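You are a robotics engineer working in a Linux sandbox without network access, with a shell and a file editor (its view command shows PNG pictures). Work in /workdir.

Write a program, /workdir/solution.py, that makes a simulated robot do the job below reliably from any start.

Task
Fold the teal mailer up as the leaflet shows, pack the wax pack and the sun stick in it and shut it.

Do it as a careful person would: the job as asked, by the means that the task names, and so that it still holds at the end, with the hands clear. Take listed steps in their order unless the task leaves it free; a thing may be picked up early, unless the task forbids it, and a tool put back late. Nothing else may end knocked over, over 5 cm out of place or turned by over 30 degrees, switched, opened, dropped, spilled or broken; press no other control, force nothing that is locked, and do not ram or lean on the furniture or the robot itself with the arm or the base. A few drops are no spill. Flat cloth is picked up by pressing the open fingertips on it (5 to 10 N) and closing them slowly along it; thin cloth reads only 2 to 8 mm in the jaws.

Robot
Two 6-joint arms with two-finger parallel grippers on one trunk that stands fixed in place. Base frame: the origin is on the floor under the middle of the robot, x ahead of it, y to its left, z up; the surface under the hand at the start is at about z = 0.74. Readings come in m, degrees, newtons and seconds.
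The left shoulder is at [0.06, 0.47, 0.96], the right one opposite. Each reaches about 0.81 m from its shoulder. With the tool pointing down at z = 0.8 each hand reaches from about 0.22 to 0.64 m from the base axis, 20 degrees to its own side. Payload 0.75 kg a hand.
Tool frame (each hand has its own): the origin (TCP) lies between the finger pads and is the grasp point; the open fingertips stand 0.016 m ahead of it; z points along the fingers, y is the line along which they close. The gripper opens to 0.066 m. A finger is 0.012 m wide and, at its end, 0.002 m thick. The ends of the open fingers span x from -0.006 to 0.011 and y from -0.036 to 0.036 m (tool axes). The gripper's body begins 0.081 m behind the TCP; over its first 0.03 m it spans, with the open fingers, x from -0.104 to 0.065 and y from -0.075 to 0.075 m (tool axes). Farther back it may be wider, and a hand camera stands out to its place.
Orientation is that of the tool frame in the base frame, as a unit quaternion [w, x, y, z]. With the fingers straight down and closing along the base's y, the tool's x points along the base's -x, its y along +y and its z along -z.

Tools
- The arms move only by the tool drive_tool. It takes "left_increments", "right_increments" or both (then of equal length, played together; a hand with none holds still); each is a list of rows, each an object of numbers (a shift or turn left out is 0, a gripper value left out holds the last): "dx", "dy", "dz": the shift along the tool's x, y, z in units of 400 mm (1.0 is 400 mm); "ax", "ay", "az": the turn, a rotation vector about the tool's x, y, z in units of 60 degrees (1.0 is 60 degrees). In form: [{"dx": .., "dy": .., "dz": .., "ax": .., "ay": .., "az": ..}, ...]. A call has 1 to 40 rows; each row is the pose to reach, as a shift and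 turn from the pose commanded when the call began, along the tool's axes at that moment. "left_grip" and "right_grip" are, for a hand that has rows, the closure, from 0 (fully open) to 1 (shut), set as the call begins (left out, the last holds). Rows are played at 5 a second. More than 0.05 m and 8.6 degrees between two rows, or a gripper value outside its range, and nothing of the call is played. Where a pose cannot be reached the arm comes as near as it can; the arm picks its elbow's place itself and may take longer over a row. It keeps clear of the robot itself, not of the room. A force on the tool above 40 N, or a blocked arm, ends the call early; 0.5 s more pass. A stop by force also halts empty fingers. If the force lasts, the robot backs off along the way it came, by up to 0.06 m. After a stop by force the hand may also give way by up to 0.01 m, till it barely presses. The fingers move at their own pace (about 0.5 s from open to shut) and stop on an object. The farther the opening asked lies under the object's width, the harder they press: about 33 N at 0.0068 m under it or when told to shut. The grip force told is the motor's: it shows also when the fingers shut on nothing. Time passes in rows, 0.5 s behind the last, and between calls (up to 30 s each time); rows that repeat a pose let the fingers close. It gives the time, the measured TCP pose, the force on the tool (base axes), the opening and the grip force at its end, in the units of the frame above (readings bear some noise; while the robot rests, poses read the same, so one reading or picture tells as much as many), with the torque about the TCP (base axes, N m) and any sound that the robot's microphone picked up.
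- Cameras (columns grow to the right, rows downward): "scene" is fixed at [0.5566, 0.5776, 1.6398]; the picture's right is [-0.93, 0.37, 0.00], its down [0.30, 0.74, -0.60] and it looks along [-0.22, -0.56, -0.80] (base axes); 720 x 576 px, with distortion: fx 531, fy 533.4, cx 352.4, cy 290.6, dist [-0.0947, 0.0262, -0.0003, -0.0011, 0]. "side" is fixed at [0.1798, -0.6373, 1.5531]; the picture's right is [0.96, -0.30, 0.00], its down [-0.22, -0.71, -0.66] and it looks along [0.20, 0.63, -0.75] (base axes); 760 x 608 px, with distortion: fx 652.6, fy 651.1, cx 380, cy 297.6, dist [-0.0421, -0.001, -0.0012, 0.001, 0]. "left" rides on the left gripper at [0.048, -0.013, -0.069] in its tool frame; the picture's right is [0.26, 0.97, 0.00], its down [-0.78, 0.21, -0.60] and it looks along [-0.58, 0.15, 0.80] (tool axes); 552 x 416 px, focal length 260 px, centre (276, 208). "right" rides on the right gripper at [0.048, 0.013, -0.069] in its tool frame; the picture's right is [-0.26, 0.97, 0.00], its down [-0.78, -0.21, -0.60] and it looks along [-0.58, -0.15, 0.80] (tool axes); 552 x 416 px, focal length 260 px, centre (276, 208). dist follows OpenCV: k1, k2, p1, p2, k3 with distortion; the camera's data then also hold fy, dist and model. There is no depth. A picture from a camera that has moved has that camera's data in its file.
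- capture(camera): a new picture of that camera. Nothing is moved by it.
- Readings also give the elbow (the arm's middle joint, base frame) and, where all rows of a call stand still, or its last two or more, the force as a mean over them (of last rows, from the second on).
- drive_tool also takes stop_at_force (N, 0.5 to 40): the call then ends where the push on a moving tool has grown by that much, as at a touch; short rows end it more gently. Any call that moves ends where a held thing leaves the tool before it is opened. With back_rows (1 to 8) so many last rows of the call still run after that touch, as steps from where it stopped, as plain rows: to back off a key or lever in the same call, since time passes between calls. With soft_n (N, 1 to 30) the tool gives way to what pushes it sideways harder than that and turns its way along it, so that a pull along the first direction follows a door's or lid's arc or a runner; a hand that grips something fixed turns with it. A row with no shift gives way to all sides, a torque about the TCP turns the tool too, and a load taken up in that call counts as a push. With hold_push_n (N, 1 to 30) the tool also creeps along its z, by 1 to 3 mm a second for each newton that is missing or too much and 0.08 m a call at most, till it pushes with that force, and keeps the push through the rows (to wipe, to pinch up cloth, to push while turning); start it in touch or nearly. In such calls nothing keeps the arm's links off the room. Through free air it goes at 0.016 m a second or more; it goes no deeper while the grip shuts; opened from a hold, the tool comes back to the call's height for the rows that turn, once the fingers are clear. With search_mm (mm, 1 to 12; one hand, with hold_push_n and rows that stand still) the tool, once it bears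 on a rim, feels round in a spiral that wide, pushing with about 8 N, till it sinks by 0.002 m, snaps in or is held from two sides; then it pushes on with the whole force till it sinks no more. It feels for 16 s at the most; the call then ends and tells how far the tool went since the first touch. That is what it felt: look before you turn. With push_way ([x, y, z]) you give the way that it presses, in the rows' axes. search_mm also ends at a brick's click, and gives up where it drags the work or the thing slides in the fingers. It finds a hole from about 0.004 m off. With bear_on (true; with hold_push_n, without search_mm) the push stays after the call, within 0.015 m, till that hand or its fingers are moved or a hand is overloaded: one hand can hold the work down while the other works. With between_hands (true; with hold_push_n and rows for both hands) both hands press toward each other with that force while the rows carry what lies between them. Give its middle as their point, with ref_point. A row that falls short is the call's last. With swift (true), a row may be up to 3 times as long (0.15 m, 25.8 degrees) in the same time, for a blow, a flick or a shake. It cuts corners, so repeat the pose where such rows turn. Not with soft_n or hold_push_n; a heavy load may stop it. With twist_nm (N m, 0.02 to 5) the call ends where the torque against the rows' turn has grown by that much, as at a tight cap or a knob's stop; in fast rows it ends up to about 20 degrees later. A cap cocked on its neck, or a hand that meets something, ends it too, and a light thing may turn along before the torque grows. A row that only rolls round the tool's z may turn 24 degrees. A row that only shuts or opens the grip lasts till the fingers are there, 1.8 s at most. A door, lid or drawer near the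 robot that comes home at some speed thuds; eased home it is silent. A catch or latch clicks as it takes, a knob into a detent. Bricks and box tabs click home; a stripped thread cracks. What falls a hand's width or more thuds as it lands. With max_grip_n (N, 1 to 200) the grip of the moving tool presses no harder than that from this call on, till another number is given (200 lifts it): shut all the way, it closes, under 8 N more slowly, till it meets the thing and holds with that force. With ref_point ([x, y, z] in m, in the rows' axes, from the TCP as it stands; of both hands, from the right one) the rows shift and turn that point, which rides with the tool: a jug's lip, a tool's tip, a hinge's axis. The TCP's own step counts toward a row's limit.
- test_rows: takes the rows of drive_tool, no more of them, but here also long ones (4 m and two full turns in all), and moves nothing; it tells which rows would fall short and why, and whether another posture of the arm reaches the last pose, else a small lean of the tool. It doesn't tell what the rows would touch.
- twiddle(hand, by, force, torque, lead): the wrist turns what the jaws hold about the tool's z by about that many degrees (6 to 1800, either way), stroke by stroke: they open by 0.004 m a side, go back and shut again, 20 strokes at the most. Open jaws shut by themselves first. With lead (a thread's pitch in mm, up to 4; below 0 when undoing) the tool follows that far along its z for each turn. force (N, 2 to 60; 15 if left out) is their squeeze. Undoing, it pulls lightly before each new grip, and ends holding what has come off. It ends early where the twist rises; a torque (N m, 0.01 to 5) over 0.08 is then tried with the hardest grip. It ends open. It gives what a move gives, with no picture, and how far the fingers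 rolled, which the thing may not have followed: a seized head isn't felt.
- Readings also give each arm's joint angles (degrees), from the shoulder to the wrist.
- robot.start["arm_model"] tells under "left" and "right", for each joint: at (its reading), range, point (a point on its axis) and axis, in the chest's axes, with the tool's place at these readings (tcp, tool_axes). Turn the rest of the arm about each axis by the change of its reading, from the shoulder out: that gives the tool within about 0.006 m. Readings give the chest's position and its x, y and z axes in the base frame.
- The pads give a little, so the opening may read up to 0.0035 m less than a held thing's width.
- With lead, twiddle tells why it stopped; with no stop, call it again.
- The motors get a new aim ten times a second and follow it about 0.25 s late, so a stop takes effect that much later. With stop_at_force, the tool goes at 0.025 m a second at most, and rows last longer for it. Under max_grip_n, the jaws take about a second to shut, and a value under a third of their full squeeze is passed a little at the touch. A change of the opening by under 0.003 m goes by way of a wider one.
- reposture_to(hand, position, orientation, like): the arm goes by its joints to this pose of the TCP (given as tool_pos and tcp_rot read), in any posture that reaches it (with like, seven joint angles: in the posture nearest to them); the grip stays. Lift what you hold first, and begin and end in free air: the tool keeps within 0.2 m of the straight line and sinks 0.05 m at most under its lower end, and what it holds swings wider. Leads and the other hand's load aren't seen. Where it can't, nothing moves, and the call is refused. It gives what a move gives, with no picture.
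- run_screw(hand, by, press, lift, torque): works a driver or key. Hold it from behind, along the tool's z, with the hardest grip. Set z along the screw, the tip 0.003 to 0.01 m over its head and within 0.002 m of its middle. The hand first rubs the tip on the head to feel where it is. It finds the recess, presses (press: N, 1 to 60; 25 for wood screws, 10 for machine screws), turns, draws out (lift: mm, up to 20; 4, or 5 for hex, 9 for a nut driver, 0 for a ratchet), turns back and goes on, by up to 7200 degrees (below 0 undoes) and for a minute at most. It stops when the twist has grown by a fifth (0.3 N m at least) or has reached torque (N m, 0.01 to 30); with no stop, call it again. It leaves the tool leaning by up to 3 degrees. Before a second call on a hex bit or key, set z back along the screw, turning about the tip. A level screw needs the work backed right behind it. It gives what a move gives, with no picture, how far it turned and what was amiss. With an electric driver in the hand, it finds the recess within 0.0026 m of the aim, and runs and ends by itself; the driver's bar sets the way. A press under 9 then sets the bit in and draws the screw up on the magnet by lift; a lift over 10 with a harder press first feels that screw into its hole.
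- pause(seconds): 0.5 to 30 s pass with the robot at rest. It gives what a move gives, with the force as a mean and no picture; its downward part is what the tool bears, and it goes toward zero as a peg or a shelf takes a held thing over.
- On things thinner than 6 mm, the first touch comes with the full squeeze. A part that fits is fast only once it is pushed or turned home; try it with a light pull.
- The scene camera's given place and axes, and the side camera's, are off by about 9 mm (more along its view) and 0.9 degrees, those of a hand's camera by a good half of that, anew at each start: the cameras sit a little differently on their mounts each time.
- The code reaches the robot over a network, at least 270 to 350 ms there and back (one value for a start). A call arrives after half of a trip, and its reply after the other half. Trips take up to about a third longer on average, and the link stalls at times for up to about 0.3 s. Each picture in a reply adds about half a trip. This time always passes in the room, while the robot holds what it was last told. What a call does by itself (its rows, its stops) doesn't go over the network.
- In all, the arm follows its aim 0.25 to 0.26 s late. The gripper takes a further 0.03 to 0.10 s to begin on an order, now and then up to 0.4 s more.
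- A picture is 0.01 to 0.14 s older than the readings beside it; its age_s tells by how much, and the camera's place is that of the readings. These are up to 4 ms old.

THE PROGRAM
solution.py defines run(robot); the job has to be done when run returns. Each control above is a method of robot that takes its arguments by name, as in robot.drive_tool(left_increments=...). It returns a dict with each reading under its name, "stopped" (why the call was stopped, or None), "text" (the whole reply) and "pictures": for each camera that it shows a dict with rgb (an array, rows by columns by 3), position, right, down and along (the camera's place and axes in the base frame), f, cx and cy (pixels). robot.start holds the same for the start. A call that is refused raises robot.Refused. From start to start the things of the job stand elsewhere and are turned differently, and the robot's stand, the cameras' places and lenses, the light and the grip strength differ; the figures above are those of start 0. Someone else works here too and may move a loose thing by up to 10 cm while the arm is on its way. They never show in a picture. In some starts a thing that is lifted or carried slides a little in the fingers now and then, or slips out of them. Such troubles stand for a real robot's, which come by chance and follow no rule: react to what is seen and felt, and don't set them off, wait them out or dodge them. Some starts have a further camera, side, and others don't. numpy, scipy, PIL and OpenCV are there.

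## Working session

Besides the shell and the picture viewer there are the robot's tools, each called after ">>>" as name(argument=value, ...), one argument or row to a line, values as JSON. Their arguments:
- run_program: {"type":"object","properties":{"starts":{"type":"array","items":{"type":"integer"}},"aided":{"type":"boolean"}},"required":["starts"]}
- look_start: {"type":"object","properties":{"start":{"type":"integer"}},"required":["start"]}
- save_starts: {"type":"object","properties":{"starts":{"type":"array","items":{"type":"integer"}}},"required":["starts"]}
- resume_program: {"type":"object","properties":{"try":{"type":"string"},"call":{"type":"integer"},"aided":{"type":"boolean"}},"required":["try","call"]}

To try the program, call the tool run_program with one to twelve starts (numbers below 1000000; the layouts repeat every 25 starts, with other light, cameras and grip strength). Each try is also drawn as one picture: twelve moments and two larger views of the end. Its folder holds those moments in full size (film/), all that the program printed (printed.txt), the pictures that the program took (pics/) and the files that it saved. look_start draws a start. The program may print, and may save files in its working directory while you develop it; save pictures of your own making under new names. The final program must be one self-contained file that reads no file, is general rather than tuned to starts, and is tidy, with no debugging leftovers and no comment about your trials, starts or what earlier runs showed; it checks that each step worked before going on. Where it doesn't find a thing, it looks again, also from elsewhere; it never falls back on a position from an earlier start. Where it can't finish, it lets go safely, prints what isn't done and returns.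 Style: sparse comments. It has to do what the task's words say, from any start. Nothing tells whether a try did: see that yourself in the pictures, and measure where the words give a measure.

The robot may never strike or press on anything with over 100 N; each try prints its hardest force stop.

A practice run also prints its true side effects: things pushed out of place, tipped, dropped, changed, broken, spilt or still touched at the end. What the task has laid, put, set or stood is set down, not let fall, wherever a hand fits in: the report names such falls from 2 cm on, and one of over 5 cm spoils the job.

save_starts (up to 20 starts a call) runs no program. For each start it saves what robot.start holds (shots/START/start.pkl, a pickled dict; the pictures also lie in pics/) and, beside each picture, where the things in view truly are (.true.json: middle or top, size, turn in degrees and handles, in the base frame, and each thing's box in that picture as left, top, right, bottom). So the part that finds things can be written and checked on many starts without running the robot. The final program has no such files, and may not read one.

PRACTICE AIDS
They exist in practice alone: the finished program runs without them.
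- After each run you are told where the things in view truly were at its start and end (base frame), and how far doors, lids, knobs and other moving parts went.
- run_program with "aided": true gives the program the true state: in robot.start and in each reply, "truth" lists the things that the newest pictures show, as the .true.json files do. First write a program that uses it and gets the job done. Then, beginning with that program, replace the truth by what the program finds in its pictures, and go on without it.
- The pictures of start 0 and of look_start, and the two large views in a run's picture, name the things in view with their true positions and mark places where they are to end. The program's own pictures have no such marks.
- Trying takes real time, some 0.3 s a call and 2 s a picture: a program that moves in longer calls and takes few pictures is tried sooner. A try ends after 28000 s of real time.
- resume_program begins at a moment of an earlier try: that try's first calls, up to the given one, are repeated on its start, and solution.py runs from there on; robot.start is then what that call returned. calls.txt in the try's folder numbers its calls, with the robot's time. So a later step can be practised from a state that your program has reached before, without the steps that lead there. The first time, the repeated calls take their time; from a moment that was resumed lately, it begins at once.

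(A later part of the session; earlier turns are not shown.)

View /workdir/tmp/m.png

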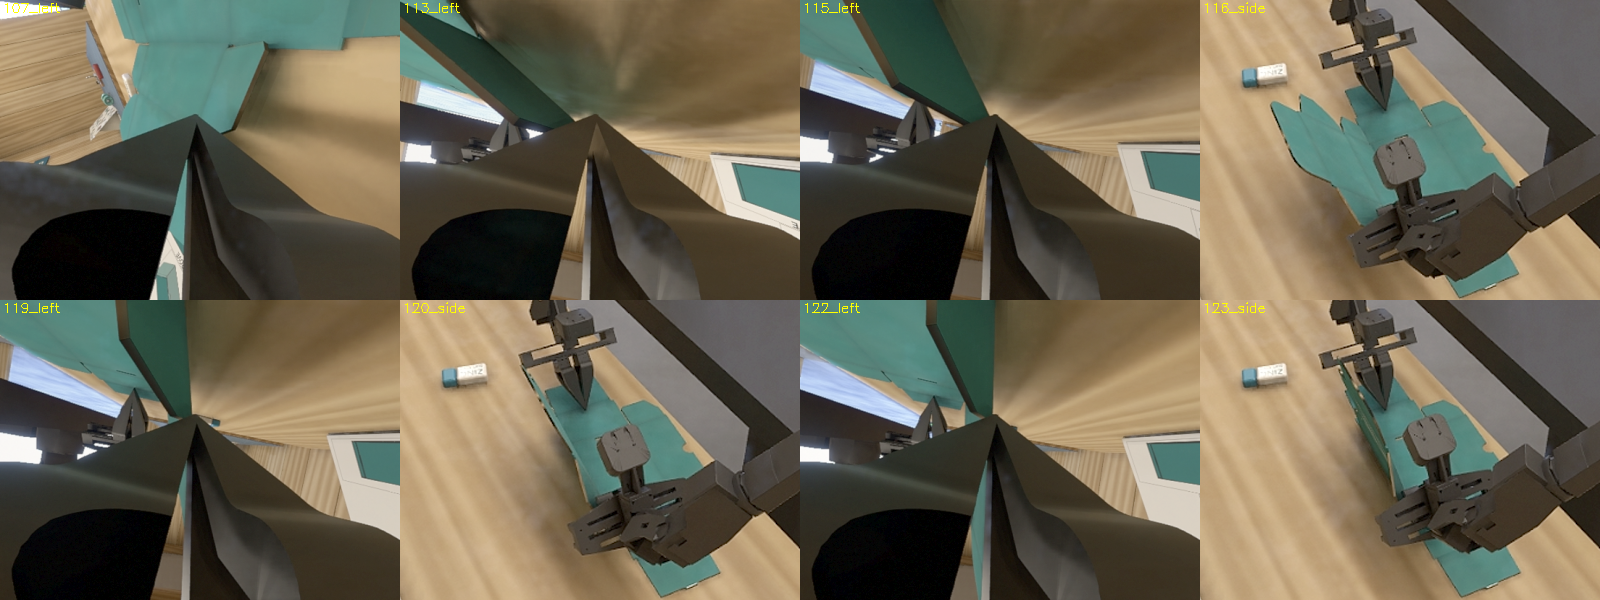

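```bash
cd /workdir && ls && wc -l src/*.py dev.py steps.py && cat src/a_math.py src/b_card.py
```

```text
build.py
dev.py
dry.py
load.py
log.pkl
mm.py
mm.sh
montage.py
old
pics
plot.py
runs
shots
solution.py
src
start0
steps.py
tmp
x1.py
x10.py
x2.py
x3.py
x4.py
x5.py
x6.py
x7.py
x8.py
x9.py
   91 src/a_math.py
   78 src/b_card.py
  140 src/c_sight.py
  248 src/d_rig.py
   59 src/e_survey.py
   57 dev.py
   55 steps.py
  728 total
"""Folds the teal mailer, packs the wax pack and the sun stick in it and shuts it."""
import cv2
import numpy as np
from scipy.optimize import least_squares
from scipy.spatial.transform import Rotation

MM = 0.001
TABLE = 0.74
HANDS = ('left', 'right')
SIDES = {'left': 1, 'right': -1}
OTHER = {'left': 'right', 'right': 'left'}
UP = np.array([0.0, 0.0, 1.0])
inv = np.linalg.inv


class Trouble(Exception):
    pass


def unit(v):
    v = np.asarray(v, float)
    return v / np.linalg.norm(v)


def sin(a):
    return np.sin(np.radians(a))


def cos(a):
    return np.cos(np.radians(a))


def wrap(a):
    return (a + 180) % 360 - 180


def turn(v):
    return cv2.Rodrigues(np.array(v, float))[0]


def turn_of(R):
    return Rotation.from_matrix(R).as_rotvec()


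def pose(p, R):
    T = np.eye(4)
    T[:3, :3], T[:3, 3] = R, p
    return T


def about(point, rotvec):
    R = turn(rotvec)
    return pose(point - R @ point, R)


def nudge(v):
    return pose(v[:3], turn(v[3:6]))


def twist(T):
    return np.r_[T[:3, 3], turn_of(T[:3, :3])]


def on_table(x, y, yaw):
    return pose([x, y, TABLE], turn(UP * np.radians(yaw)))


def place(T, P):
    return np.asarray(P) @ T[:3, :3].T + T[:3, 3]


def shifted(T, d):
    return pose(T[:3, 3] + d, T[:3, :3])


def aim(z, y):
    z = unit(z)
    x = unit(np.cross(y, z))
    return np.column_stack([x, np.cross(z, x), z])


def between(A, B, t):
    R = A[:3, :3] @ turn(t * turn_of(A[:3, :3].T @ B[:3, :3]))
    return pose(A[:3, 3] + t * (B[:3, 3] - A[:3, 3]), R)


def gap(A, B):
    v = twist(inv(A) @ B)
    return np.linalg.norm(v[:3]), np.degrees(np.linalg.norm(v[3:]))


# The mailer's frame: x toward the lid, y along the floor's long side, z up from the table.
CARD = 2.6
WALL = 63.0


def mirrored(half):
    return half + [(x, -y) for x, y in half[::-1]]


def die_cut():
    """name: (parent, hinge point, hinge axis, outline), parents first."""
    cut = {
        'floor': (None, (0, 0), (0, 1), mirrored([(49, 83.2), (-49, 83.2)])),
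        'front': ('floor', (-49, 0), (0, 1),
                  mirrored([(-49, 80), (-112, 80), (-112, 11.3), (-106.3, 9), (-102.3, 3)])),
        'back': ('floor', (49, 0), (0, -1), mirrored([(112, 80), (49, 80)])),
        'lid': ('back', (112, 0), (0, -1), mirrored([(206.5, 72), (112, 72)])),
        'tuck': ('lid', (206.5, 0), (0, -1),
                 mirrored([(263.8, 44), (262.2, 53), (257.5, 60.7), (251, 65.3), (245, 67), (206.5, 67.3)])),
    }
    ear = [(109.9, 80), (108.5, 101), (95, 125), (55.5, 125), (52, 121.5), (52, 80)]
    side = {
        'outer': ('floor', 83.2, [(49.5, 83.2), (49.5, 146.4), (-49.5, 146.4), (-49.5, 83.2)]),
        'top': ('outer', 146.4, [(46, 146.4), (46, 153.2), (-46, 153.2), (-46, 146.4)]),
        'inner': ('top', 153.2, [(45.7, 153.2), (42.7, 213.7), (-42.7, 213.7), (-45.7, 153.2)]),
        'front ear': ('front', 80, [(-x, y) for x, y in ear[::-1]]),
        'back ear': ('back', 80, ear),
        'wing': ('lid', 72, [(200, 72), (180, 126), (156, 126), (142.8, 117), (132.8, 108),
                             (125.3, 99.5), (118.8, 88.5), (112.5, 72)]),
    }
    for hand, s in SIDES.items():
        for name, (parent, y, outline) in side.items():
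            cut[f'{hand} {name}'] = (f'{hand} {parent}' if parent in side else parent, (0, s * y), (s, 0),
                                     [(u, s * v) for u, v in outline[::s]])
    return {name: (parent, np.r_[point, CARD / 2] * MM, np.r_[axis, 0.0],
                   np.array([(x, y, CARD / 2) for x, y in outline]) * MM)
            for name, (parent, point, axis, outline) in cut.items()}


PANELS = die_cut()


def panel_poses(folds):
    T = {None: np.eye(4)}
    for name, (parent, point, axis, _) in PANELS.items():
        T[name] = T[parent] @ about(point, axis * np.radians(folds.get(name, 0.0)))
    return T


def flat_mask(x, y):
    """The flat blank drawn on the grid with these coordinates."""
    mask = np.zeros((len(y), len(x)), np.uint8)
    for *_, outline in PANELS.values():
        px = (outline[:, :2] - [x[0], y[0]]) / (x[1] - x[0])
        cv2.fillPoly(mask, [np.int32(np.round(px * 16))], 1, shift=4)
    return mask


def rim_samples(step=4 * MM):
    """Points along every panel's border: panel, point, outward normal, and whether it is a cut edge."""
    x, y = np.arange(-0.15, 0.3, MM / 2), np.arange(-0.25, 0.25, MM / 2)
    mask = flat_mask(x, y)
    found = []
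    for name, (*_, outline) in PANELS.items():
        for a, b in zip(outline, np.roll(outline, -1, 0)):
            length = np.linalg.norm(b - a)
            count = int((length - 2 * MM) / step)
            normal = np.cross(unit(b - a), UP)
            for i in range(count):
                p = a + unit(b - a) * (1.5 * MM + (length - 3 * MM) * (i + 0.5) / count)
                col, row = np.int32(((p + 4.5 * MM * normal)[:2] - [x[0], y[0]]) / (MM / 2))
                found.append((name, p, normal, not mask[row, col]))
    return [np.array(column) for column in zip(*found)]


RIM_PANEL, RIM_POINT, RIM_NORMAL, RIM_CUT = rim_samples()
```

```bash
cd /workdir && cat src/d_rig.py src/e_survey.py
```

```text
TIP = np.array([3.7, 0.0, 17.0]) * MM
FULL_WIDTH = 0.066
PLAY = np.radians([0.35, 0.65, 0.46, 0.18, 0.13, 0.3])
STIFFNESS = np.array([85, 260, 260, 55, 80, 30])
TURNING = [0, 1, 3, 4, 5, 6]


def read_pose(reply, hand):
    w, x, y, z = reply[hand + '_tcp_rot']
    return pose(reply[hand + '_tool_pos'], Rotation.from_quat([x, y, z, w]).as_matrix())


class Arm:
    """Kinematics of one arm as it is read, and the errors between that and the truth."""
    # Joint zeros, the arm's footing, the camera on the hand.
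    SPREAD = np.r_[0.02, 0.01, 0.01, 0.05, 0.05, 0.05, 0.008, 0.005, 0.002, [0.006] * 3, [0.004] * 3, [0.006] * 3]

    def __init__(self, start, hand):
        model = start['arm_model'][hand]
        chest = pose(start['chest position'], np.array(start['chest axes']).T)
        self.hand = hand
        self.zero = np.radians(model['at'])[TURNING]
        self.range = np.radians(model['range'])[TURNING]
        self.points = place(chest, np.array(model['point'])[TURNING])
        self.axes = np.array([chest[:3, :3] @ unit(model['axis'][j]) for j in TURNING])
        self.home = chest @ pose(model['tcp'], turn(turn_of(np.array(model['tool_axes']).T)))
        self.mount = inv(read_pose(start, hand)) @ Picture(hand, start['pictures'][hand]).told
        self.errors = np.zeros(18)
        self.mount_errors = []
        self.read(start)
        self.told = read_pose(start, hand)
        self.aimed = self.q.copy()
        self.lead = np.zeros(6)
        self.push = np.zeros(3)

    def chain(self, q):
        T, points, axes = np.eye(4), [], []
        for point, axis, angle in zip(self.points, self.axes, q - self.zero):
            points.append(place(T, point))
            axes.append(T[:3, :3] @ axis)
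            T = T @ about(point, axis * angle)
        T = T @ self.home
        return T, np.vstack([np.cross(axes, place(T, TIP) - points).T, 0.2 * np.transpose(axes)])

    def footing(self, errors):
        return shifted(about(self.points[1], errors[9:12]), errors[6:9])

    def truly(self, q, errors=None):
        errors = self.errors if errors is None else errors
        return self.footing(errors) @ self.chain(q + errors[:6])[0]

    def camera(self, q, errors=None):
        errors = self.errors if errors is None else errors
        return self.truly(q, errors) @ self.mount @ nudge(errors[12:])

    def solve(self, goal, q, wrist=True):
        """Joint readings for a true pose, the wrist bent down; without `wrist`, for the fingertip's place alone."""
        goal, q = inv(self.footing(self.errors)) @ goal, q + self.errors[:6]
        n = 6 if wrist else 3
        for _ in range(60):
            T, J = self.chain(q)
            miss = np.r_[place(goal, TIP) - place(T, TIP), 0.2 * turn_of(goal[:3, :3] @ T[:3, :3].T)][:n]
            if np.linalg.norm(miss) < 3e-5:
                break
            dq = np.linalg.solve(J[:n, :n].T @ J[:n, :n] + 2e-5 * np.eye(n), J[:n, :n].T @ miss)
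            q[:n] += dq / max(1, np.abs(dq).max() / 0.3)
        if wrist and q[4] < 0:
            q[3:] = q[3] + np.pi, -q[4], q[5] + np.pi
        q = np.radians(wrap(np.degrees(q - self.errors[:6])))
        if np.linalg.norm(miss) > 2 * MM or np.any(np.abs(q - self.range.mean(1)) > np.ptp(self.range, axis=1) / 2):
            raise Trouble(f'the {self.hand} hand cannot reach {np.round(goal[:3, 3], 3)}')
        return q

    def strain(self, q, push):
        """How far the soft joints must be led for the fingertip to exert this force."""
        return self.chain(q)[1][:3].T @ push / STIFFNESS

    def read(self, reply):
        q = np.radians(reply[self.hand + '_joint angles'])[TURNING]
        T, J = self.chain(q)
        miss = np.array(reply[self.hand + '_tool_pos']) - T[:3, 3]
        self.q = q + J[:3].T @ np.linalg.solve(J[:3] @ J[:3].T + 0.004 * np.eye(3), miss)
        self.width = reply[self.hand + '_grip_width']
        self.force = np.array(reply[self.hand + '_ft_force'])

    @property
    def now(self):
        return self.truly(self.q)

    @property
    def command(self):
        return self.aimed + self.lead + self.strain(self.aimed, self.push)

    @property
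    def goal(self):
        return self.truly(self.aimed)


class Rig:
    """Moves the arms in true coordinates and takes pictures with true camera poses."""

    def __init__(self, robot):
        self.robot = robot
        self.arms = {hand: Arm(robot.start, hand) for hand in HANDS}
        self.fixed = {name: np.zeros(6) for name in ('scene', 'side') if name in robot.start['pictures']}
        self.views = []
        self.blanks = []

    def drive(self, paths, **options):
        """Plays joint paths, each joint led by its friction's play."""
        count = len(next(iter(paths.values())))
        for first in range(0, count, 40):
            for hand, path in paths.items():
                arm, rows = self.arms[hand], []
                poses = [arm.chain(q)[0] for q in path[first:first + 40]]
                for T in poses:
                    v = twist(inv(arm.told) @ T)
                    v = np.r_[v[:3] / 0.4, np.degrees(v[3:]) / 60]
                    rows.append(dict(zip(('dx', 'dy', 'dz', 'ax', 'ay', 'az'), map(float, v))))
                options[hand + '_increments'] = rows
                arm.next = poses[-1]
            reply = self.robot.drive_tool(**options)
            for hand, arm in self.arms.items():
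                arm.read(reply)
                if hand in paths:
                    arm.told = arm.next
            if reply['stopped']:
                self.stopped(reply, paths)
                return reply
        return reply

    def stopped(self, reply, paths):
        print('stopped:', reply['stopped'])
        for hand in paths:
            arm = self.arms[hand]
            arm.told, arm.aimed = read_pose(reply, hand), arm.q.copy()
            arm.lead, arm.push = np.zeros(6), np.zeros(3)

    def move(self, left=None, right=None, speed=100, spin=30, hold=0, **options):
        """Takes the tools through lists of true poses, in step, at `speed` mm/s and `spin` degrees/s.

        Each pose comes paired with the force that the fingertip is to exert there.
        """
        ways = {}
        for (hand, arm), way in zip(self.arms.items(), (left, right)):
            if way is not None:
                ways[hand] = [(arm.goal, arm.push, arm.aimed)]
                for T, push in way if isinstance(way, list) else [way]:
                    ways[hand].append((T, push, arm.solve(T, ways[hand][-1][2])))
        legs = max(map(len, ways.values())) - 1
        ways = {hand: way + way[-1:] * (legs + 1 - len(way)) for hand, way in ways.items()}

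        def rows(a, b):
            shift, angle = gap(a[0], b[0])
            swing = np.degrees(np.abs(b[2] - a[2]).max())
            times = shift / MM / speed, angle / spin, swing / spin / 1.2, np.linalg.norm(a[1] - b[1]) / 25, 0.1
            return int(np.ceil(5 * max(times) - 0.01))
        counts = [max(rows(*way[i:i + 2]) for way in ways.values()) for i in range(legs)]
        plans = {}
        for hand, way in ways.items():
            arm = self.arms[hand]
            q, lead, path = arm.aimed, arm.lead, []
            strained = q + arm.strain(q, arm.push)
            for (A, first, a), (B, second, b), count in zip(way, way[1:], counts):
                for t in np.arange(1, count + 1) / count:
                    push = first + t * (second - first)
                    q = arm.solve(between(A, B, t), a + t * (b - a), wrist=False)
                    step = q + arm.strain(q, push) - strained
                    strained, lead = strained + step, np.clip(lead + 6 * step, -PLAY, PLAY)
                    path.append(strained + lead)
            plans[hand] = q, lead, push, path + path[-1:] * hold
        for hand, plan in plans.items():
            self.arms[hand].aimed, self.arms[hand].lead, self.arms[hand].push = plan[:3]
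        return self.drive({hand: plan[3] for hand, plan in plans.items()}, **options)

    def miss(self, hand):
        arm = self.arms[hand]
        return place(arm.now, TIP) - place(arm.goal, TIP)

    def settle(self, *hands, within=1.2, tries=4):
        """In free air, corrects what friction has left of the last move."""
        for _ in range(tries):
            paths = {}
            for hand in hands:
                arm = self.arms[hand]
                if np.linalg.norm(self.miss(hand)) > within * MM:
                    J = arm.chain(arm.q)[1][:3, :3]
                    short = np.r_[np.linalg.solve(J.T @ J + 0.002 * np.eye(3), J.T @ -self.miss(hand)), 0, 0, 0]
                    lag = arm.aimed + arm.lead - arm.q
                    slack = np.where(np.abs(short) > 0.0012, np.maximum(0.85 * PLAY - lag * np.sign(short), 0), 0)
                    arm.lead = np.clip(arm.lead + 0.8 * short + slack * np.sign(short), -2.5 * PLAY, 2.5 * PLAY)
                    paths[hand] = [arm.aimed + arm.lead]
            if not paths:
                return
            self.drive(paths)

    def grip(self, rows=3, **widths):
        options = {hand + '_grip': float(np.clip(1 - width * MM / FULL_WIDTH, 0, 1)) for hand, width in widths.items()}
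        return self.drive({hand: [self.arms[hand].command] * rows for hand in widths}, **options)

    def look(self, camera):
        picture = Picture(camera, self.robot.capture(camera=camera)['pictures'][camera])
        if camera in self.arms:
            picture.joints = self.arms[camera].q.copy()
        return self.posed(picture)

    def posed(self, picture):
        if picture.camera in self.arms:
            picture.pose = self.arms[picture.camera].camera(picture.joints)
        else:
            picture.pose = picture.told @ nudge(self.fixed[picture.camera])
        return picture

    def calibrate(self):
        """Fits the arms' and cameras' errors, and the blank's places, to all views of the flat blank."""
        names = list(self.arms) + list(self.fixed)
        parts = [arm.errors for arm in self.arms.values()] + list(self.fixed.values()) + self.blanks
        cuts = np.cumsum([len(part) for part in parts])[:-1]

        def misfit(v):
            split = np.split(v, cuts)
            errors, blanks = dict(zip(names, split)), split[len(names):]
            out = []
            for picture, lying, seen, weight in self.views:
                e = errors[picture.camera]
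                if picture.camera in self.arms:
                    C = self.arms[picture.camera].camera(picture.joints, e)
                else:
                    C = picture.told @ nudge(e)
                out.append(soft(weight @ twist(inv(on_table(*blanks[lying]) @ seen) @ C), 3))
            for hand, arm in self.arms.items():
                out.append(errors[hand] / Arm.SPREAD)
                if arm.mount_errors:
                    out.append((errors[hand][12:] - np.median(arm.mount_errors, 0)) / np.repeat([0.4 * MM, 0.004], 3))
            out += [errors[name] / [0.006, 0.006, 0.012, 0.012, 0.012, 0.012] for name in self.fixed]
            return np.concatenate(out)
        scale = np.r_[np.full(cuts[len(names) - 1], 0.01), [0.01, 0.01, 1] * len(self.blanks)]
        fit = least_squares(misfit, np.concatenate(parts), x_scale=scale, max_nfev=15, ftol=1e-3)
        split = np.split(fit.x, cuts)
        for name, errors in zip(names, split):
            if name in self.arms:
                self.arms[name].errors = errors
            else:
                self.fixed[name] = errors
        self.blanks = split[len(names):]
        return np.linalg.norm(fit.fun[:6 * len(self.views)].reshape(-1, 6), axis=1)


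def pointing(heading, tilt, roll=0.0):
    """Tool axes: fingers `tilt` degrees off straight down toward `heading`; at roll 0 the jaws are level."""
    return (turn(UP * np.radians(heading)) @ turn([0, -np.radians(tilt), 0])
            @ np.diag([-1.0, 1, -1]) @ turn(UP * np.radians(roll)))


def at(frame, hand, point, angles, finger=0.0, push=(0, 0, 0)):
    """Tool pose with the fingertip at `point` (mm), and its push; given for the left hand, mirrored for the right.

    `finger` is how far (mm) along the jaws' line the tip in question stands from their middle.
    """
    s = SIDES[hand]
    R = pointing(s * angles[0], angles[1], s * angles[2])
    return (frame @ pose(np.array(point) * [1, s, 1] * MM - R @ (TIP + [0, s * finger * MM, 0]), R),
            frame[:3, :3] @ (np.array(push) * [1, s, 1]))


def rest(hand):
    return at(on_table(0, 0, 0), hand, (270, 430, 230), (0, 0, 0))


SURVEY = (((-40, 80, 190), (0, 5, 0)), ((-70, 60, 110), (0, 25, 30)), ((-20, 110, 90), (-90, 15, 0)),
          ((0, 170, 60), (-100, 40, 0)), ((-20, 150, 70), (-100, 45, -80)), ((20, 100, 80), (-125, 30, -70)),
          ((-60, 120, 70), (-80, 15, -100)))


def note_view(rig, picture, coarse=False):
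    """Adds a picture of the flat blank, as it lies now, to the calibration."""
    blank = on_table(*rig.blanks[-1])
    if coarse:
        blank = find_blank([picture], rig.blanks[-1][2])[0]
    seen, weight, count = view_of_blank(picture, blank)
    if count >= 50:
        rig.views.append((picture, len(rig.blanks) - 1, seen, weight))
    return count


def survey(rig):
    rig.grip(left=66, right=66, rows=1)
    rig.move(rest('left'), rest('right'), speed=200, spin=40)
    pictures = [rig.look(name) for name in rig.fixed]
    blank, score = find_blank(pictures[:1])
    rig.blanks.append(np.r_[blank[:2, 3], np.degrees(twist(blank)[5])])
    for picture in pictures:
        note_view(rig, picture, True)
    for hand, arm in rig.arms.items():
        for i, (point, angles) in enumerate(SURVEY):
            rig.move(**{hand: at(on_table(*rig.blanks[-1][:2], 0), hand, point, angles)}, speed=200, spin=40, hold=1)
            picture = rig.look(hand)
            mount = camera_on_hand(picture, arm.mount, arm.width)
            if mount is not None:
                arm.mount_errors.append(mount)
            count = note_view(rig, picture, i == 0)
            misfits = rig.calibrate()
            print(hand, count, misfits[-1].round(1))
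        rig.move(**{hand: rest(hand)}, speed=200, spin=40)
    print(misfits.round(1))
```

```bash
cd /workdir && cat dev.py steps.py build.py dry.py mm.py x10.py
```

```text
# ---- development only ----
import pickle, base64, zlib, time
np.set_printoptions(precision=1, suppress=True, linewidth=170)
SHORT = {'front wall': 'F', 'back wall': 'B', 'lid': 'Lid', 'tuck flap': 'Tk'}
for _h in HANDS:
    for _n, _k in (('front ear', 'fe'), ('back ear', 'be'), ('outer wall', 'o'), ('wall top', 't'), ('inner wall', 'i'), ('lid wing', 'w')):
        SHORT[_h + ' ' + _n] = _h[0] + _k
class Spy:
    def __init__(s, robot, calls=0):
        s.robot = robot; s.start = robot.start; s.Refused = robot.Refused; s.calls = calls; s.truth = robot.start.get('truth'); s.last = None
    def __getattr__(s, name):
        def call(**kw):
            r = getattr(s.robot, name)(**kw); s.calls += 1
            if r.get('truth') and name == 'capture': s.truth = r['truth']
            if name != 'capture': s.last = r
            return r
        return call
def true_state(rig, cams=('scene',)):
    T = {}
    for c in cams:
        rig.look(c)
        for t in rig.robot.truth or []: T[t['name']] = t
    return T
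def tell(rig, tag='', cams=('scene',)):
    T = true_state(rig, cams); m = T.get('teal mailer')
    a = {SHORT[n[12:]]: t['now'] for n, t in T.items() if 'now' in t}
    print(f'[{rig.robot.calls}] {tag}:', ' '.join(f'{k}={a[k]:.0f}' for k in SHORT.values() if k in a and abs(a[k]) > .6),
          '|', (np.array(m['centre']) * 1000, wrap(m['yaw'] + 90), m['tilt']) if m else '', '?' + ','.join(k for k in SHORT.values() if k not in a) if SHOW_HIDDEN else '')
    return a
SHOW_HIDDEN = False
def tipof(rig, hand, frame, finger=0.0):
    return place(inv(frame) @ rig.arms[hand].now, TIP + [0, SIDES[hand] * finger * MM, 0]) / MM * [1, SIDES[hand], 1]
def checkpoint(rig, name, **extra):
    st = {k: v for k, v in rig.__dict__.items() if k not in ('robot', 'arms', 'views')}
    views = []
    for p, *rest_ in rig.views:
        views.append(({k: v for k, v in p.__dict__.items() if k != 'rgb'}, *rest_))
    pickle.dump((rig.robot.calls, st, {h: a.__dict__ for h, a in rig.arms.items()}, views, extra), open(f'ck_{name}.pkl', 'wb'))
    print('checkpoint', name, 'call', rig.robot.calls)
def restore(robot):
    calls, st, arms, views, extra = pickle.loads(zlib.decompress(base64.b64decode(STATE)))
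    rig = Rig.__new__(Rig); rig.__dict__.update(st); rig.robot = Spy(robot, calls); rig.arms = {}; rig.views = []
    for h, d in arms.items():
        rig.arms[h] = Arm.__new__(Arm); rig.arms[h].__dict__.update({'push': np.zeros(3), **d})
    for d, *rest_ in views:
        p = Picture.__new__(Picture); p.__dict__.update(d); rig.views.append((p, *rest_))
    return rig, extra

def true_frame(rig, cams=('scene',)):
    m = true_state(rig, cams)['teal mailer']
    return on_table(m['centre'][0], m['centre'][1], m['yaw'] + 90)
DRY = None
def show(rig, hand, F, finger=0.0, tag='', cams=None):
    a = rig.arms[hand]; s = [1, SIDES[hand], 1]
    goal = place(inv(F) @ a.goal, TIP + [0, SIDES[hand] * finger * MM, 0]) / MM * s
    print('   tip', tipof(rig, hand, F, finger), 'miss', tipof(rig, hand, F, finger) - goal, 'f', np.round(a.force @ F[:3, :3] * s))
    if tag != '': tell(rig, tag, cams or (hand,))
BASE = on_table(0, 0, 0)
FLAT = (-90, 40, 0)
def yaw_of(F):
    return np.degrees(np.arctan2(F[1, 0], F[0, 0]))
def drag(rig, F, x, y, centre=45):
    c0 = place(F, [centre * MM, 0, 0])[:2] / MM; c1 = np.array([x + centre, y])
    rest_ = -yaw_of(F); strokes = max(1, np.ceil(abs(rest_) / 62)); angle = rest_ / strokes
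    def spot(hand, t, z, push=0):
        a = angle * (t - 0.5); s = SIDES[hand]
        p = c0 + t * (c1 - c0) + s * 72 * np.array([-sin(a), cos(a)])
        return at(BASE, hand, (p[0], s * p[1], z), FLAT, push=(0, 0, -push))
    rig.move(*[spot(h, 0, 60) for h in HANDS], speed=150)
    rig.move(*[[spot(h, 0, 10), spot(h, 0, 5), spot(h, 0, 5, 10)] for h in HANDS], speed=60)
    rig.move(*[[spot(h, t, 5, 10) for t in np.linspace(0.2, 1, 5)] for h in HANDS], speed=40, hold=1)
    rig.move(*[[spot(h, 1, 7), spot(h, 1, 60)] for h in HANDS], speed=60)
    if DRY: DRY[0] = on_table(x * MM, y * MM, yaw_of(F) + angle)
def hold(rig, F, hand, x, y, force=16, A=FLAT, high=40):
    rig.move(**{hand: [at(F, hand, (x, y, high), A), at(F, hand, (x, y, 9), A)]}, speed=120)
    rig.move(**{hand: [at(F, hand, (x, y, 5), A), at(F, hand, (x, y, 5), A, push=(0, 0, -force))]}, speed=30)
def let_go(rig, hand, up=40):
    T = rig.arms[hand].goal; z = np.zeros(3)
    rig.move(**{hand: [(shifted(T, 2 * MM * UP), z), (shifted(T, up * MM * UP), z)]}, speed=60)
def crank(rig, F, hand, x, hinge, length, top=50):
    A, f = (-90, 45, -90), 33
    edge = hinge + length
    def arc(t, r, push=0):
        return at(F, hand, (x, hinge + r * cos(t), 1.3 + r * sin(t)), A, f, (0, -push * cos(t), -push * sin(t)))
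    rig.move(**{hand: [at(F, hand, (x, edge + 15, 40), A, f), at(F, hand, (x, edge + 7, 7), A, f)]}, speed=120); rig.settle(hand)
    rig.move(**{hand: [at(F, hand, (x, edge + 5, 0.5), A, f), at(F, hand, (x, edge + 5, 0.5), A, f, (0, 0, -7)),
                       at(F, hand, (x, edge - 1, 1), A, f, (0, -11, -6)), arc(0, length - 1, 8)]}, speed=15, hold=1)
    print('edge', tipof(rig, hand, F, f))
    rig.move(**{hand: [arc(t, length - 1, 7) for t in np.linspace(10, top, 5)]}, speed=25); tell(rig, 'cranked', (hand,))
    rig.move(**{hand: [arc(top, length + 10), arc(top / 2, length + 30)]}, speed=40); tell(rig, 'released', (hand,))
def moment(t, length):
    return length * 0.0095 * (10 + min(t, 18 + 0.4 * t))
def wall_arc(F, hand, end, t, y, A, finger=0, r=47, n=3, inward=0, extra=0):
    f = moment(t, 160) / r + extra
    return at(F, hand, (end * (49 + r * cos(t) + n * sin(t)), y, 1.3 + r * sin(t) - n * cos(t)), A, finger, (-end * f * sin(t), -inward, f * cos(t)))
def raise_wall(rig, F, hand, end, top=100):
    A = (-90, 58, -90)
    def arc(t, y=81, inward=3):
        return wall_arc(F, hand, end, t, y, (-90, 58, min(0, -90 + max(0, t - 25) * 1.2) if end > 0 else -90), 33, 42, 2, inward)
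    rig.move(**{hand: [at(F, hand, (end * 88, 145, 20), A, 33), at(F, hand, (end * 88, 135, 3), A, 33)]}); rig.settle(hand)
    rig.move(**{hand: [at(F, hand, (end * 88, 100, 1), A, 33, (0, 0, -2)), at(F, hand, (end * 89, 82, 1), A, 33, (0, -4, -2))]}, speed=30); show(rig, hand, F, 33, 'under')
    for a, b in ((10, 30), (45, 60), (80, top)):
        rig.move(**{hand: [arc(a), arc(b)]}, speed=30); show(rig, hand, F, 33, b)
    rig.move(**{hand: [arc(80, 81, 0), arc(60, 90, 0), arc(45, 140, 0)]}, speed=60); tell(rig, 'back', (hand, 'scene'))
def crease_wall(rig, F, hand, end):
    def arc(t, y=58, **k):
        return wall_arc(F, hand, end, t, y, (-90, np.interp(t, (130, 165), (55, 45)), 0), r=48, **k)
    rig.move(**{hand: [arc(35, 150), arc(35, 75)]}, speed=60); show(rig, hand, F, 0, 'in')
    for a, b in ((55, 75), (95, 115), (130, 145)):
        rig.move(**{hand: [arc(a), arc(b)]}, speed=40); show(rig, hand, F, 0, b, (hand, 'side'))
    rig.move(**{hand: [arc(160), arc(172), arc(172, extra=5)]}, speed=40, hold=3); show(rig, hand, F, 0, 172, (hand, 'side'))
    rig.move(**{hand: [arc(t) for t in (150, 120, 90, 70)] + [arc(70, 150)]}, speed=80); tell(rig, 'back', (hand, 'side', 'scene'))
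#!/usr/bin/env python3
"""build.py exp.py [run_dir ckname]  -> solution.py (dev build)"""
import sys,glob,base64,zlib,pickle
src=''.join(open(f).read() for f in sorted(glob.glob('/workdir/src/[a-y]_*.py')))+open('/workdir/dev.py').read()+open('/workdir/steps.py').read()
if len(sys.argv)>2:
    d=glob.glob(f'/workdir/runs/{sys.argv[2]}*/ck_{sys.argv[3]}.pkl')[0]; b=open(d,'rb').read()
    src+='STATE = %r\n'%base64.b64encode(zlib.compress(b)).decode(); print(d.split('/')[-2],'call',pickle.loads(b)[0])
src+=open(sys.argv[1]).read(); compile(src,'s','exec'); open('/workdir/solution.py','w').write(src)
#!/usr/bin/env python3
"""Kinematic dry run of solution.py: reach, joint limits, singularity, table/platform/hand clearance."""
import sys, numpy as np, itertools
ns = {}; exec(open('/workdir/solution.py').read(), ns)
place, MM, TIP = ns['place'], ns['MM'], ns['TIP']
def box(x, y, z, step=12):
    return np.array(list(itertools.product(*[np.linspace(a, b, max(2, int(abs(b - a) / step) + 1)) for a, b in (x, y, z)])))
def cloud(hand, w):
    s = 1 if hand == 'left' else -1; P = {}
    F = []
    for z in np.linspace(12, -72, 12):
        t = min(1, (17 - z) / 62)
        for x in np.linspace(-1.4 - 23.6 * t, 8.8 + 21.2 * t, 3):
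            for y in (5.4 * t, 2 + 28 * t): F += [(x, w / 2 + y, z), (x, -w / 2 - y, z)]
    P['finger'] = np.array(F); P['rail'] = box((-20, 30), (-77, 77), (-98, -72)); P['body'] = box((-25, 30), (-35, 35), (-190, -98))
    P['cam'] = box((40, 68), (-s * 13 - 12, -s * 13 + 12), (-92, -68)); P['stalk'] = box((-110, -60), (-22, 22), (-135, -90))
    return np.vstack(list(P.values())) * MM, np.concatenate([[k] * len(v) for k, v in P.items()])
from scipy.spatial import cKDTree
def drive(self, paths, **o):
    self.robot.calls += (len(next(iter(paths.values()))) + 39) // 40
    for h in self.arms:
        if h + '_grip' in o: self.arms[h].width = 0.066 * (1 - o[h + '_grip'])
    W = {}; C = {h: cloud(h, a.width / MM) for h, a in self.arms.items()}
    def worst(k, v, info, lim):
        if v < lim and (k not in W or v < W[k][0]): W[k] = (round(float(v), 1), info)
    n = len(next(iter(paths.values())))
    for i in range(n):
        pts = {}
        for h, a in self.arms.items():
            if h in paths:
                q = paths[h][i] - a.strain(a.aimed, a.push) * (i == n - 1)
                worst(h + ' qstep', -np.degrees(np.abs(q - a.q).max()), i, -25); a.q = q
                m = np.degrees(np.minimum(q - a.range[:, 0], a.range[:, 1] - q)); worst(h + ' limit', m.min(), (int(m.argmin()), np.degrees(q).round()), 10)
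                worst(h + ' singular', abs(np.degrees(q[4])), np.degrees(q).round(), 18)
            P = pts[h] = place(a.now, C[h][0]); names = C[h][1]
            if h in paths:
                d = np.where(names == 'finger', 1, P[:, 2] - 0.74); worst(h + ' table', d.min() / MM, names[d.argmin()], 6)
                d = np.maximum(P[:, 0] - 0.178, P[:, 2] - 0.835); worst(h + ' platform', d.min() / MM, names[d.argmin()], 12)
        d, j = cKDTree(pts['left']).query(pts['right']); worst('hands', d.min() / MM, (C['left'][1][j[d.argmin()]], C['right'][1][d.argmin()]), 25)
    for h in paths: self.arms[h].q = self.arms[h].aimed.copy()
    if W:
        f = sys._getframe(1)
        while f.f_code.co_name in ('move', 'grip', 'settle'): f = f.f_back
        print(f'  !{f.f_code.co_name}:{f.f_lineno}', {k: v for k, v in W.items()})
    return {'stopped': None}
ns['Rig'].drive = drive
ns['tell'] = lambda rig, tag='', *a, **k: {}
ns['checkpoint'] = lambda *a, **k: None
ns['Rig'].look = lambda *a: None
frame = [ns['on_table'](*map(float, sys.argv[1:4]))]
ns['true_frame'] = lambda rig, *a: frame[0]
ns['DRY'] = frame
class R:
    start = {}; Refused = Exception
    def pause(self, **k): return {}
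ns['run'](R())
#!/usr/bin/env python3
"""mm.py run n [cols] [width] [pattern] [skip]: last n pictures; fixed-camera ones are cropped round the mailer."""
import sys,glob,json,cv2,numpy as np
run=sorted(glob.glob(f'/workdir/runs/{sys.argv[1]}*'))[-1]; a=sys.argv[2:]+[None]*5
n=int(a[0]); cols=int(a[1] or 4); W=int(a[2] or 400); pat=a[3] or ''; skip=int(a[4] or 0)
fs=[f for f in sorted(glob.glob(run+'/pics/*.png'),key=lambda f:int(f.split('/')[-1].split('_')[0])) if any(p in f.split('/')[-1] for p in pat.split(','))]; fs=fs[len(fs)-n-skip:len(fs)-skip] if len(fs)>=n+skip else fs
T=[]
for f in fs:
    im=cv2.imread(f); name=f.split('/')[-1][:-4]
    if 'scene' in name or 'side' in name:
        d=json.load(open(f[:-4]+'.json')); p=np.array([0.39,0,0.8])-d['position']; z=p@d['along']
        c=np.array([p@d['right'],p@d['down']])/z*d['f']+[d['cx'],d['cy']]; w=0.56/z*d['f']
        M=np.array([[W/w,0,W/2-c[0]*W/w],[0,W/w,W*3/8-c[1]*W/w]]); im=cv2.warpAffine(im,M,(W,W*3//4),flags=cv2.INTER_CUBIC)
    else: im=cv2.resize(im,(W,W*3//4),interpolation=cv2.INTER_AREA)
    im=np.uint8(255*(im/255.)**0.7); cv2.putText(im,name,(2,12),0,0.45,(0,255,255),1); T.append(im)
while len(T)%cols: T.append(T[0]*0)
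cv2.imwrite('/workdir/tmp/m.png',np.vstack([np.hstack(T[i:i+cols]) for i in range(0,len(T),cols)]))
def run(robot):
    rig, _ = restore(robot)
    F = true_frame(rig, ('left', 'scene'))
    let_go(rig, 'right', 60); hold(rig, F, 'right', 5, 25, 14, (-10, 40, 0), 70)
    raise_wall(rig, F, 'left', 1)
    checkpoint(rig, 'a')
    let_go(rig, 'right', 60); rig.grip(left=0)
    F = true_frame(rig, ('left', 'scene'))
    hold(rig, F, 'right', 0, 140, 22, high=80)
    crease_wall(rig, F, 'left', 1)
    checkpoint(rig, 'b')
```

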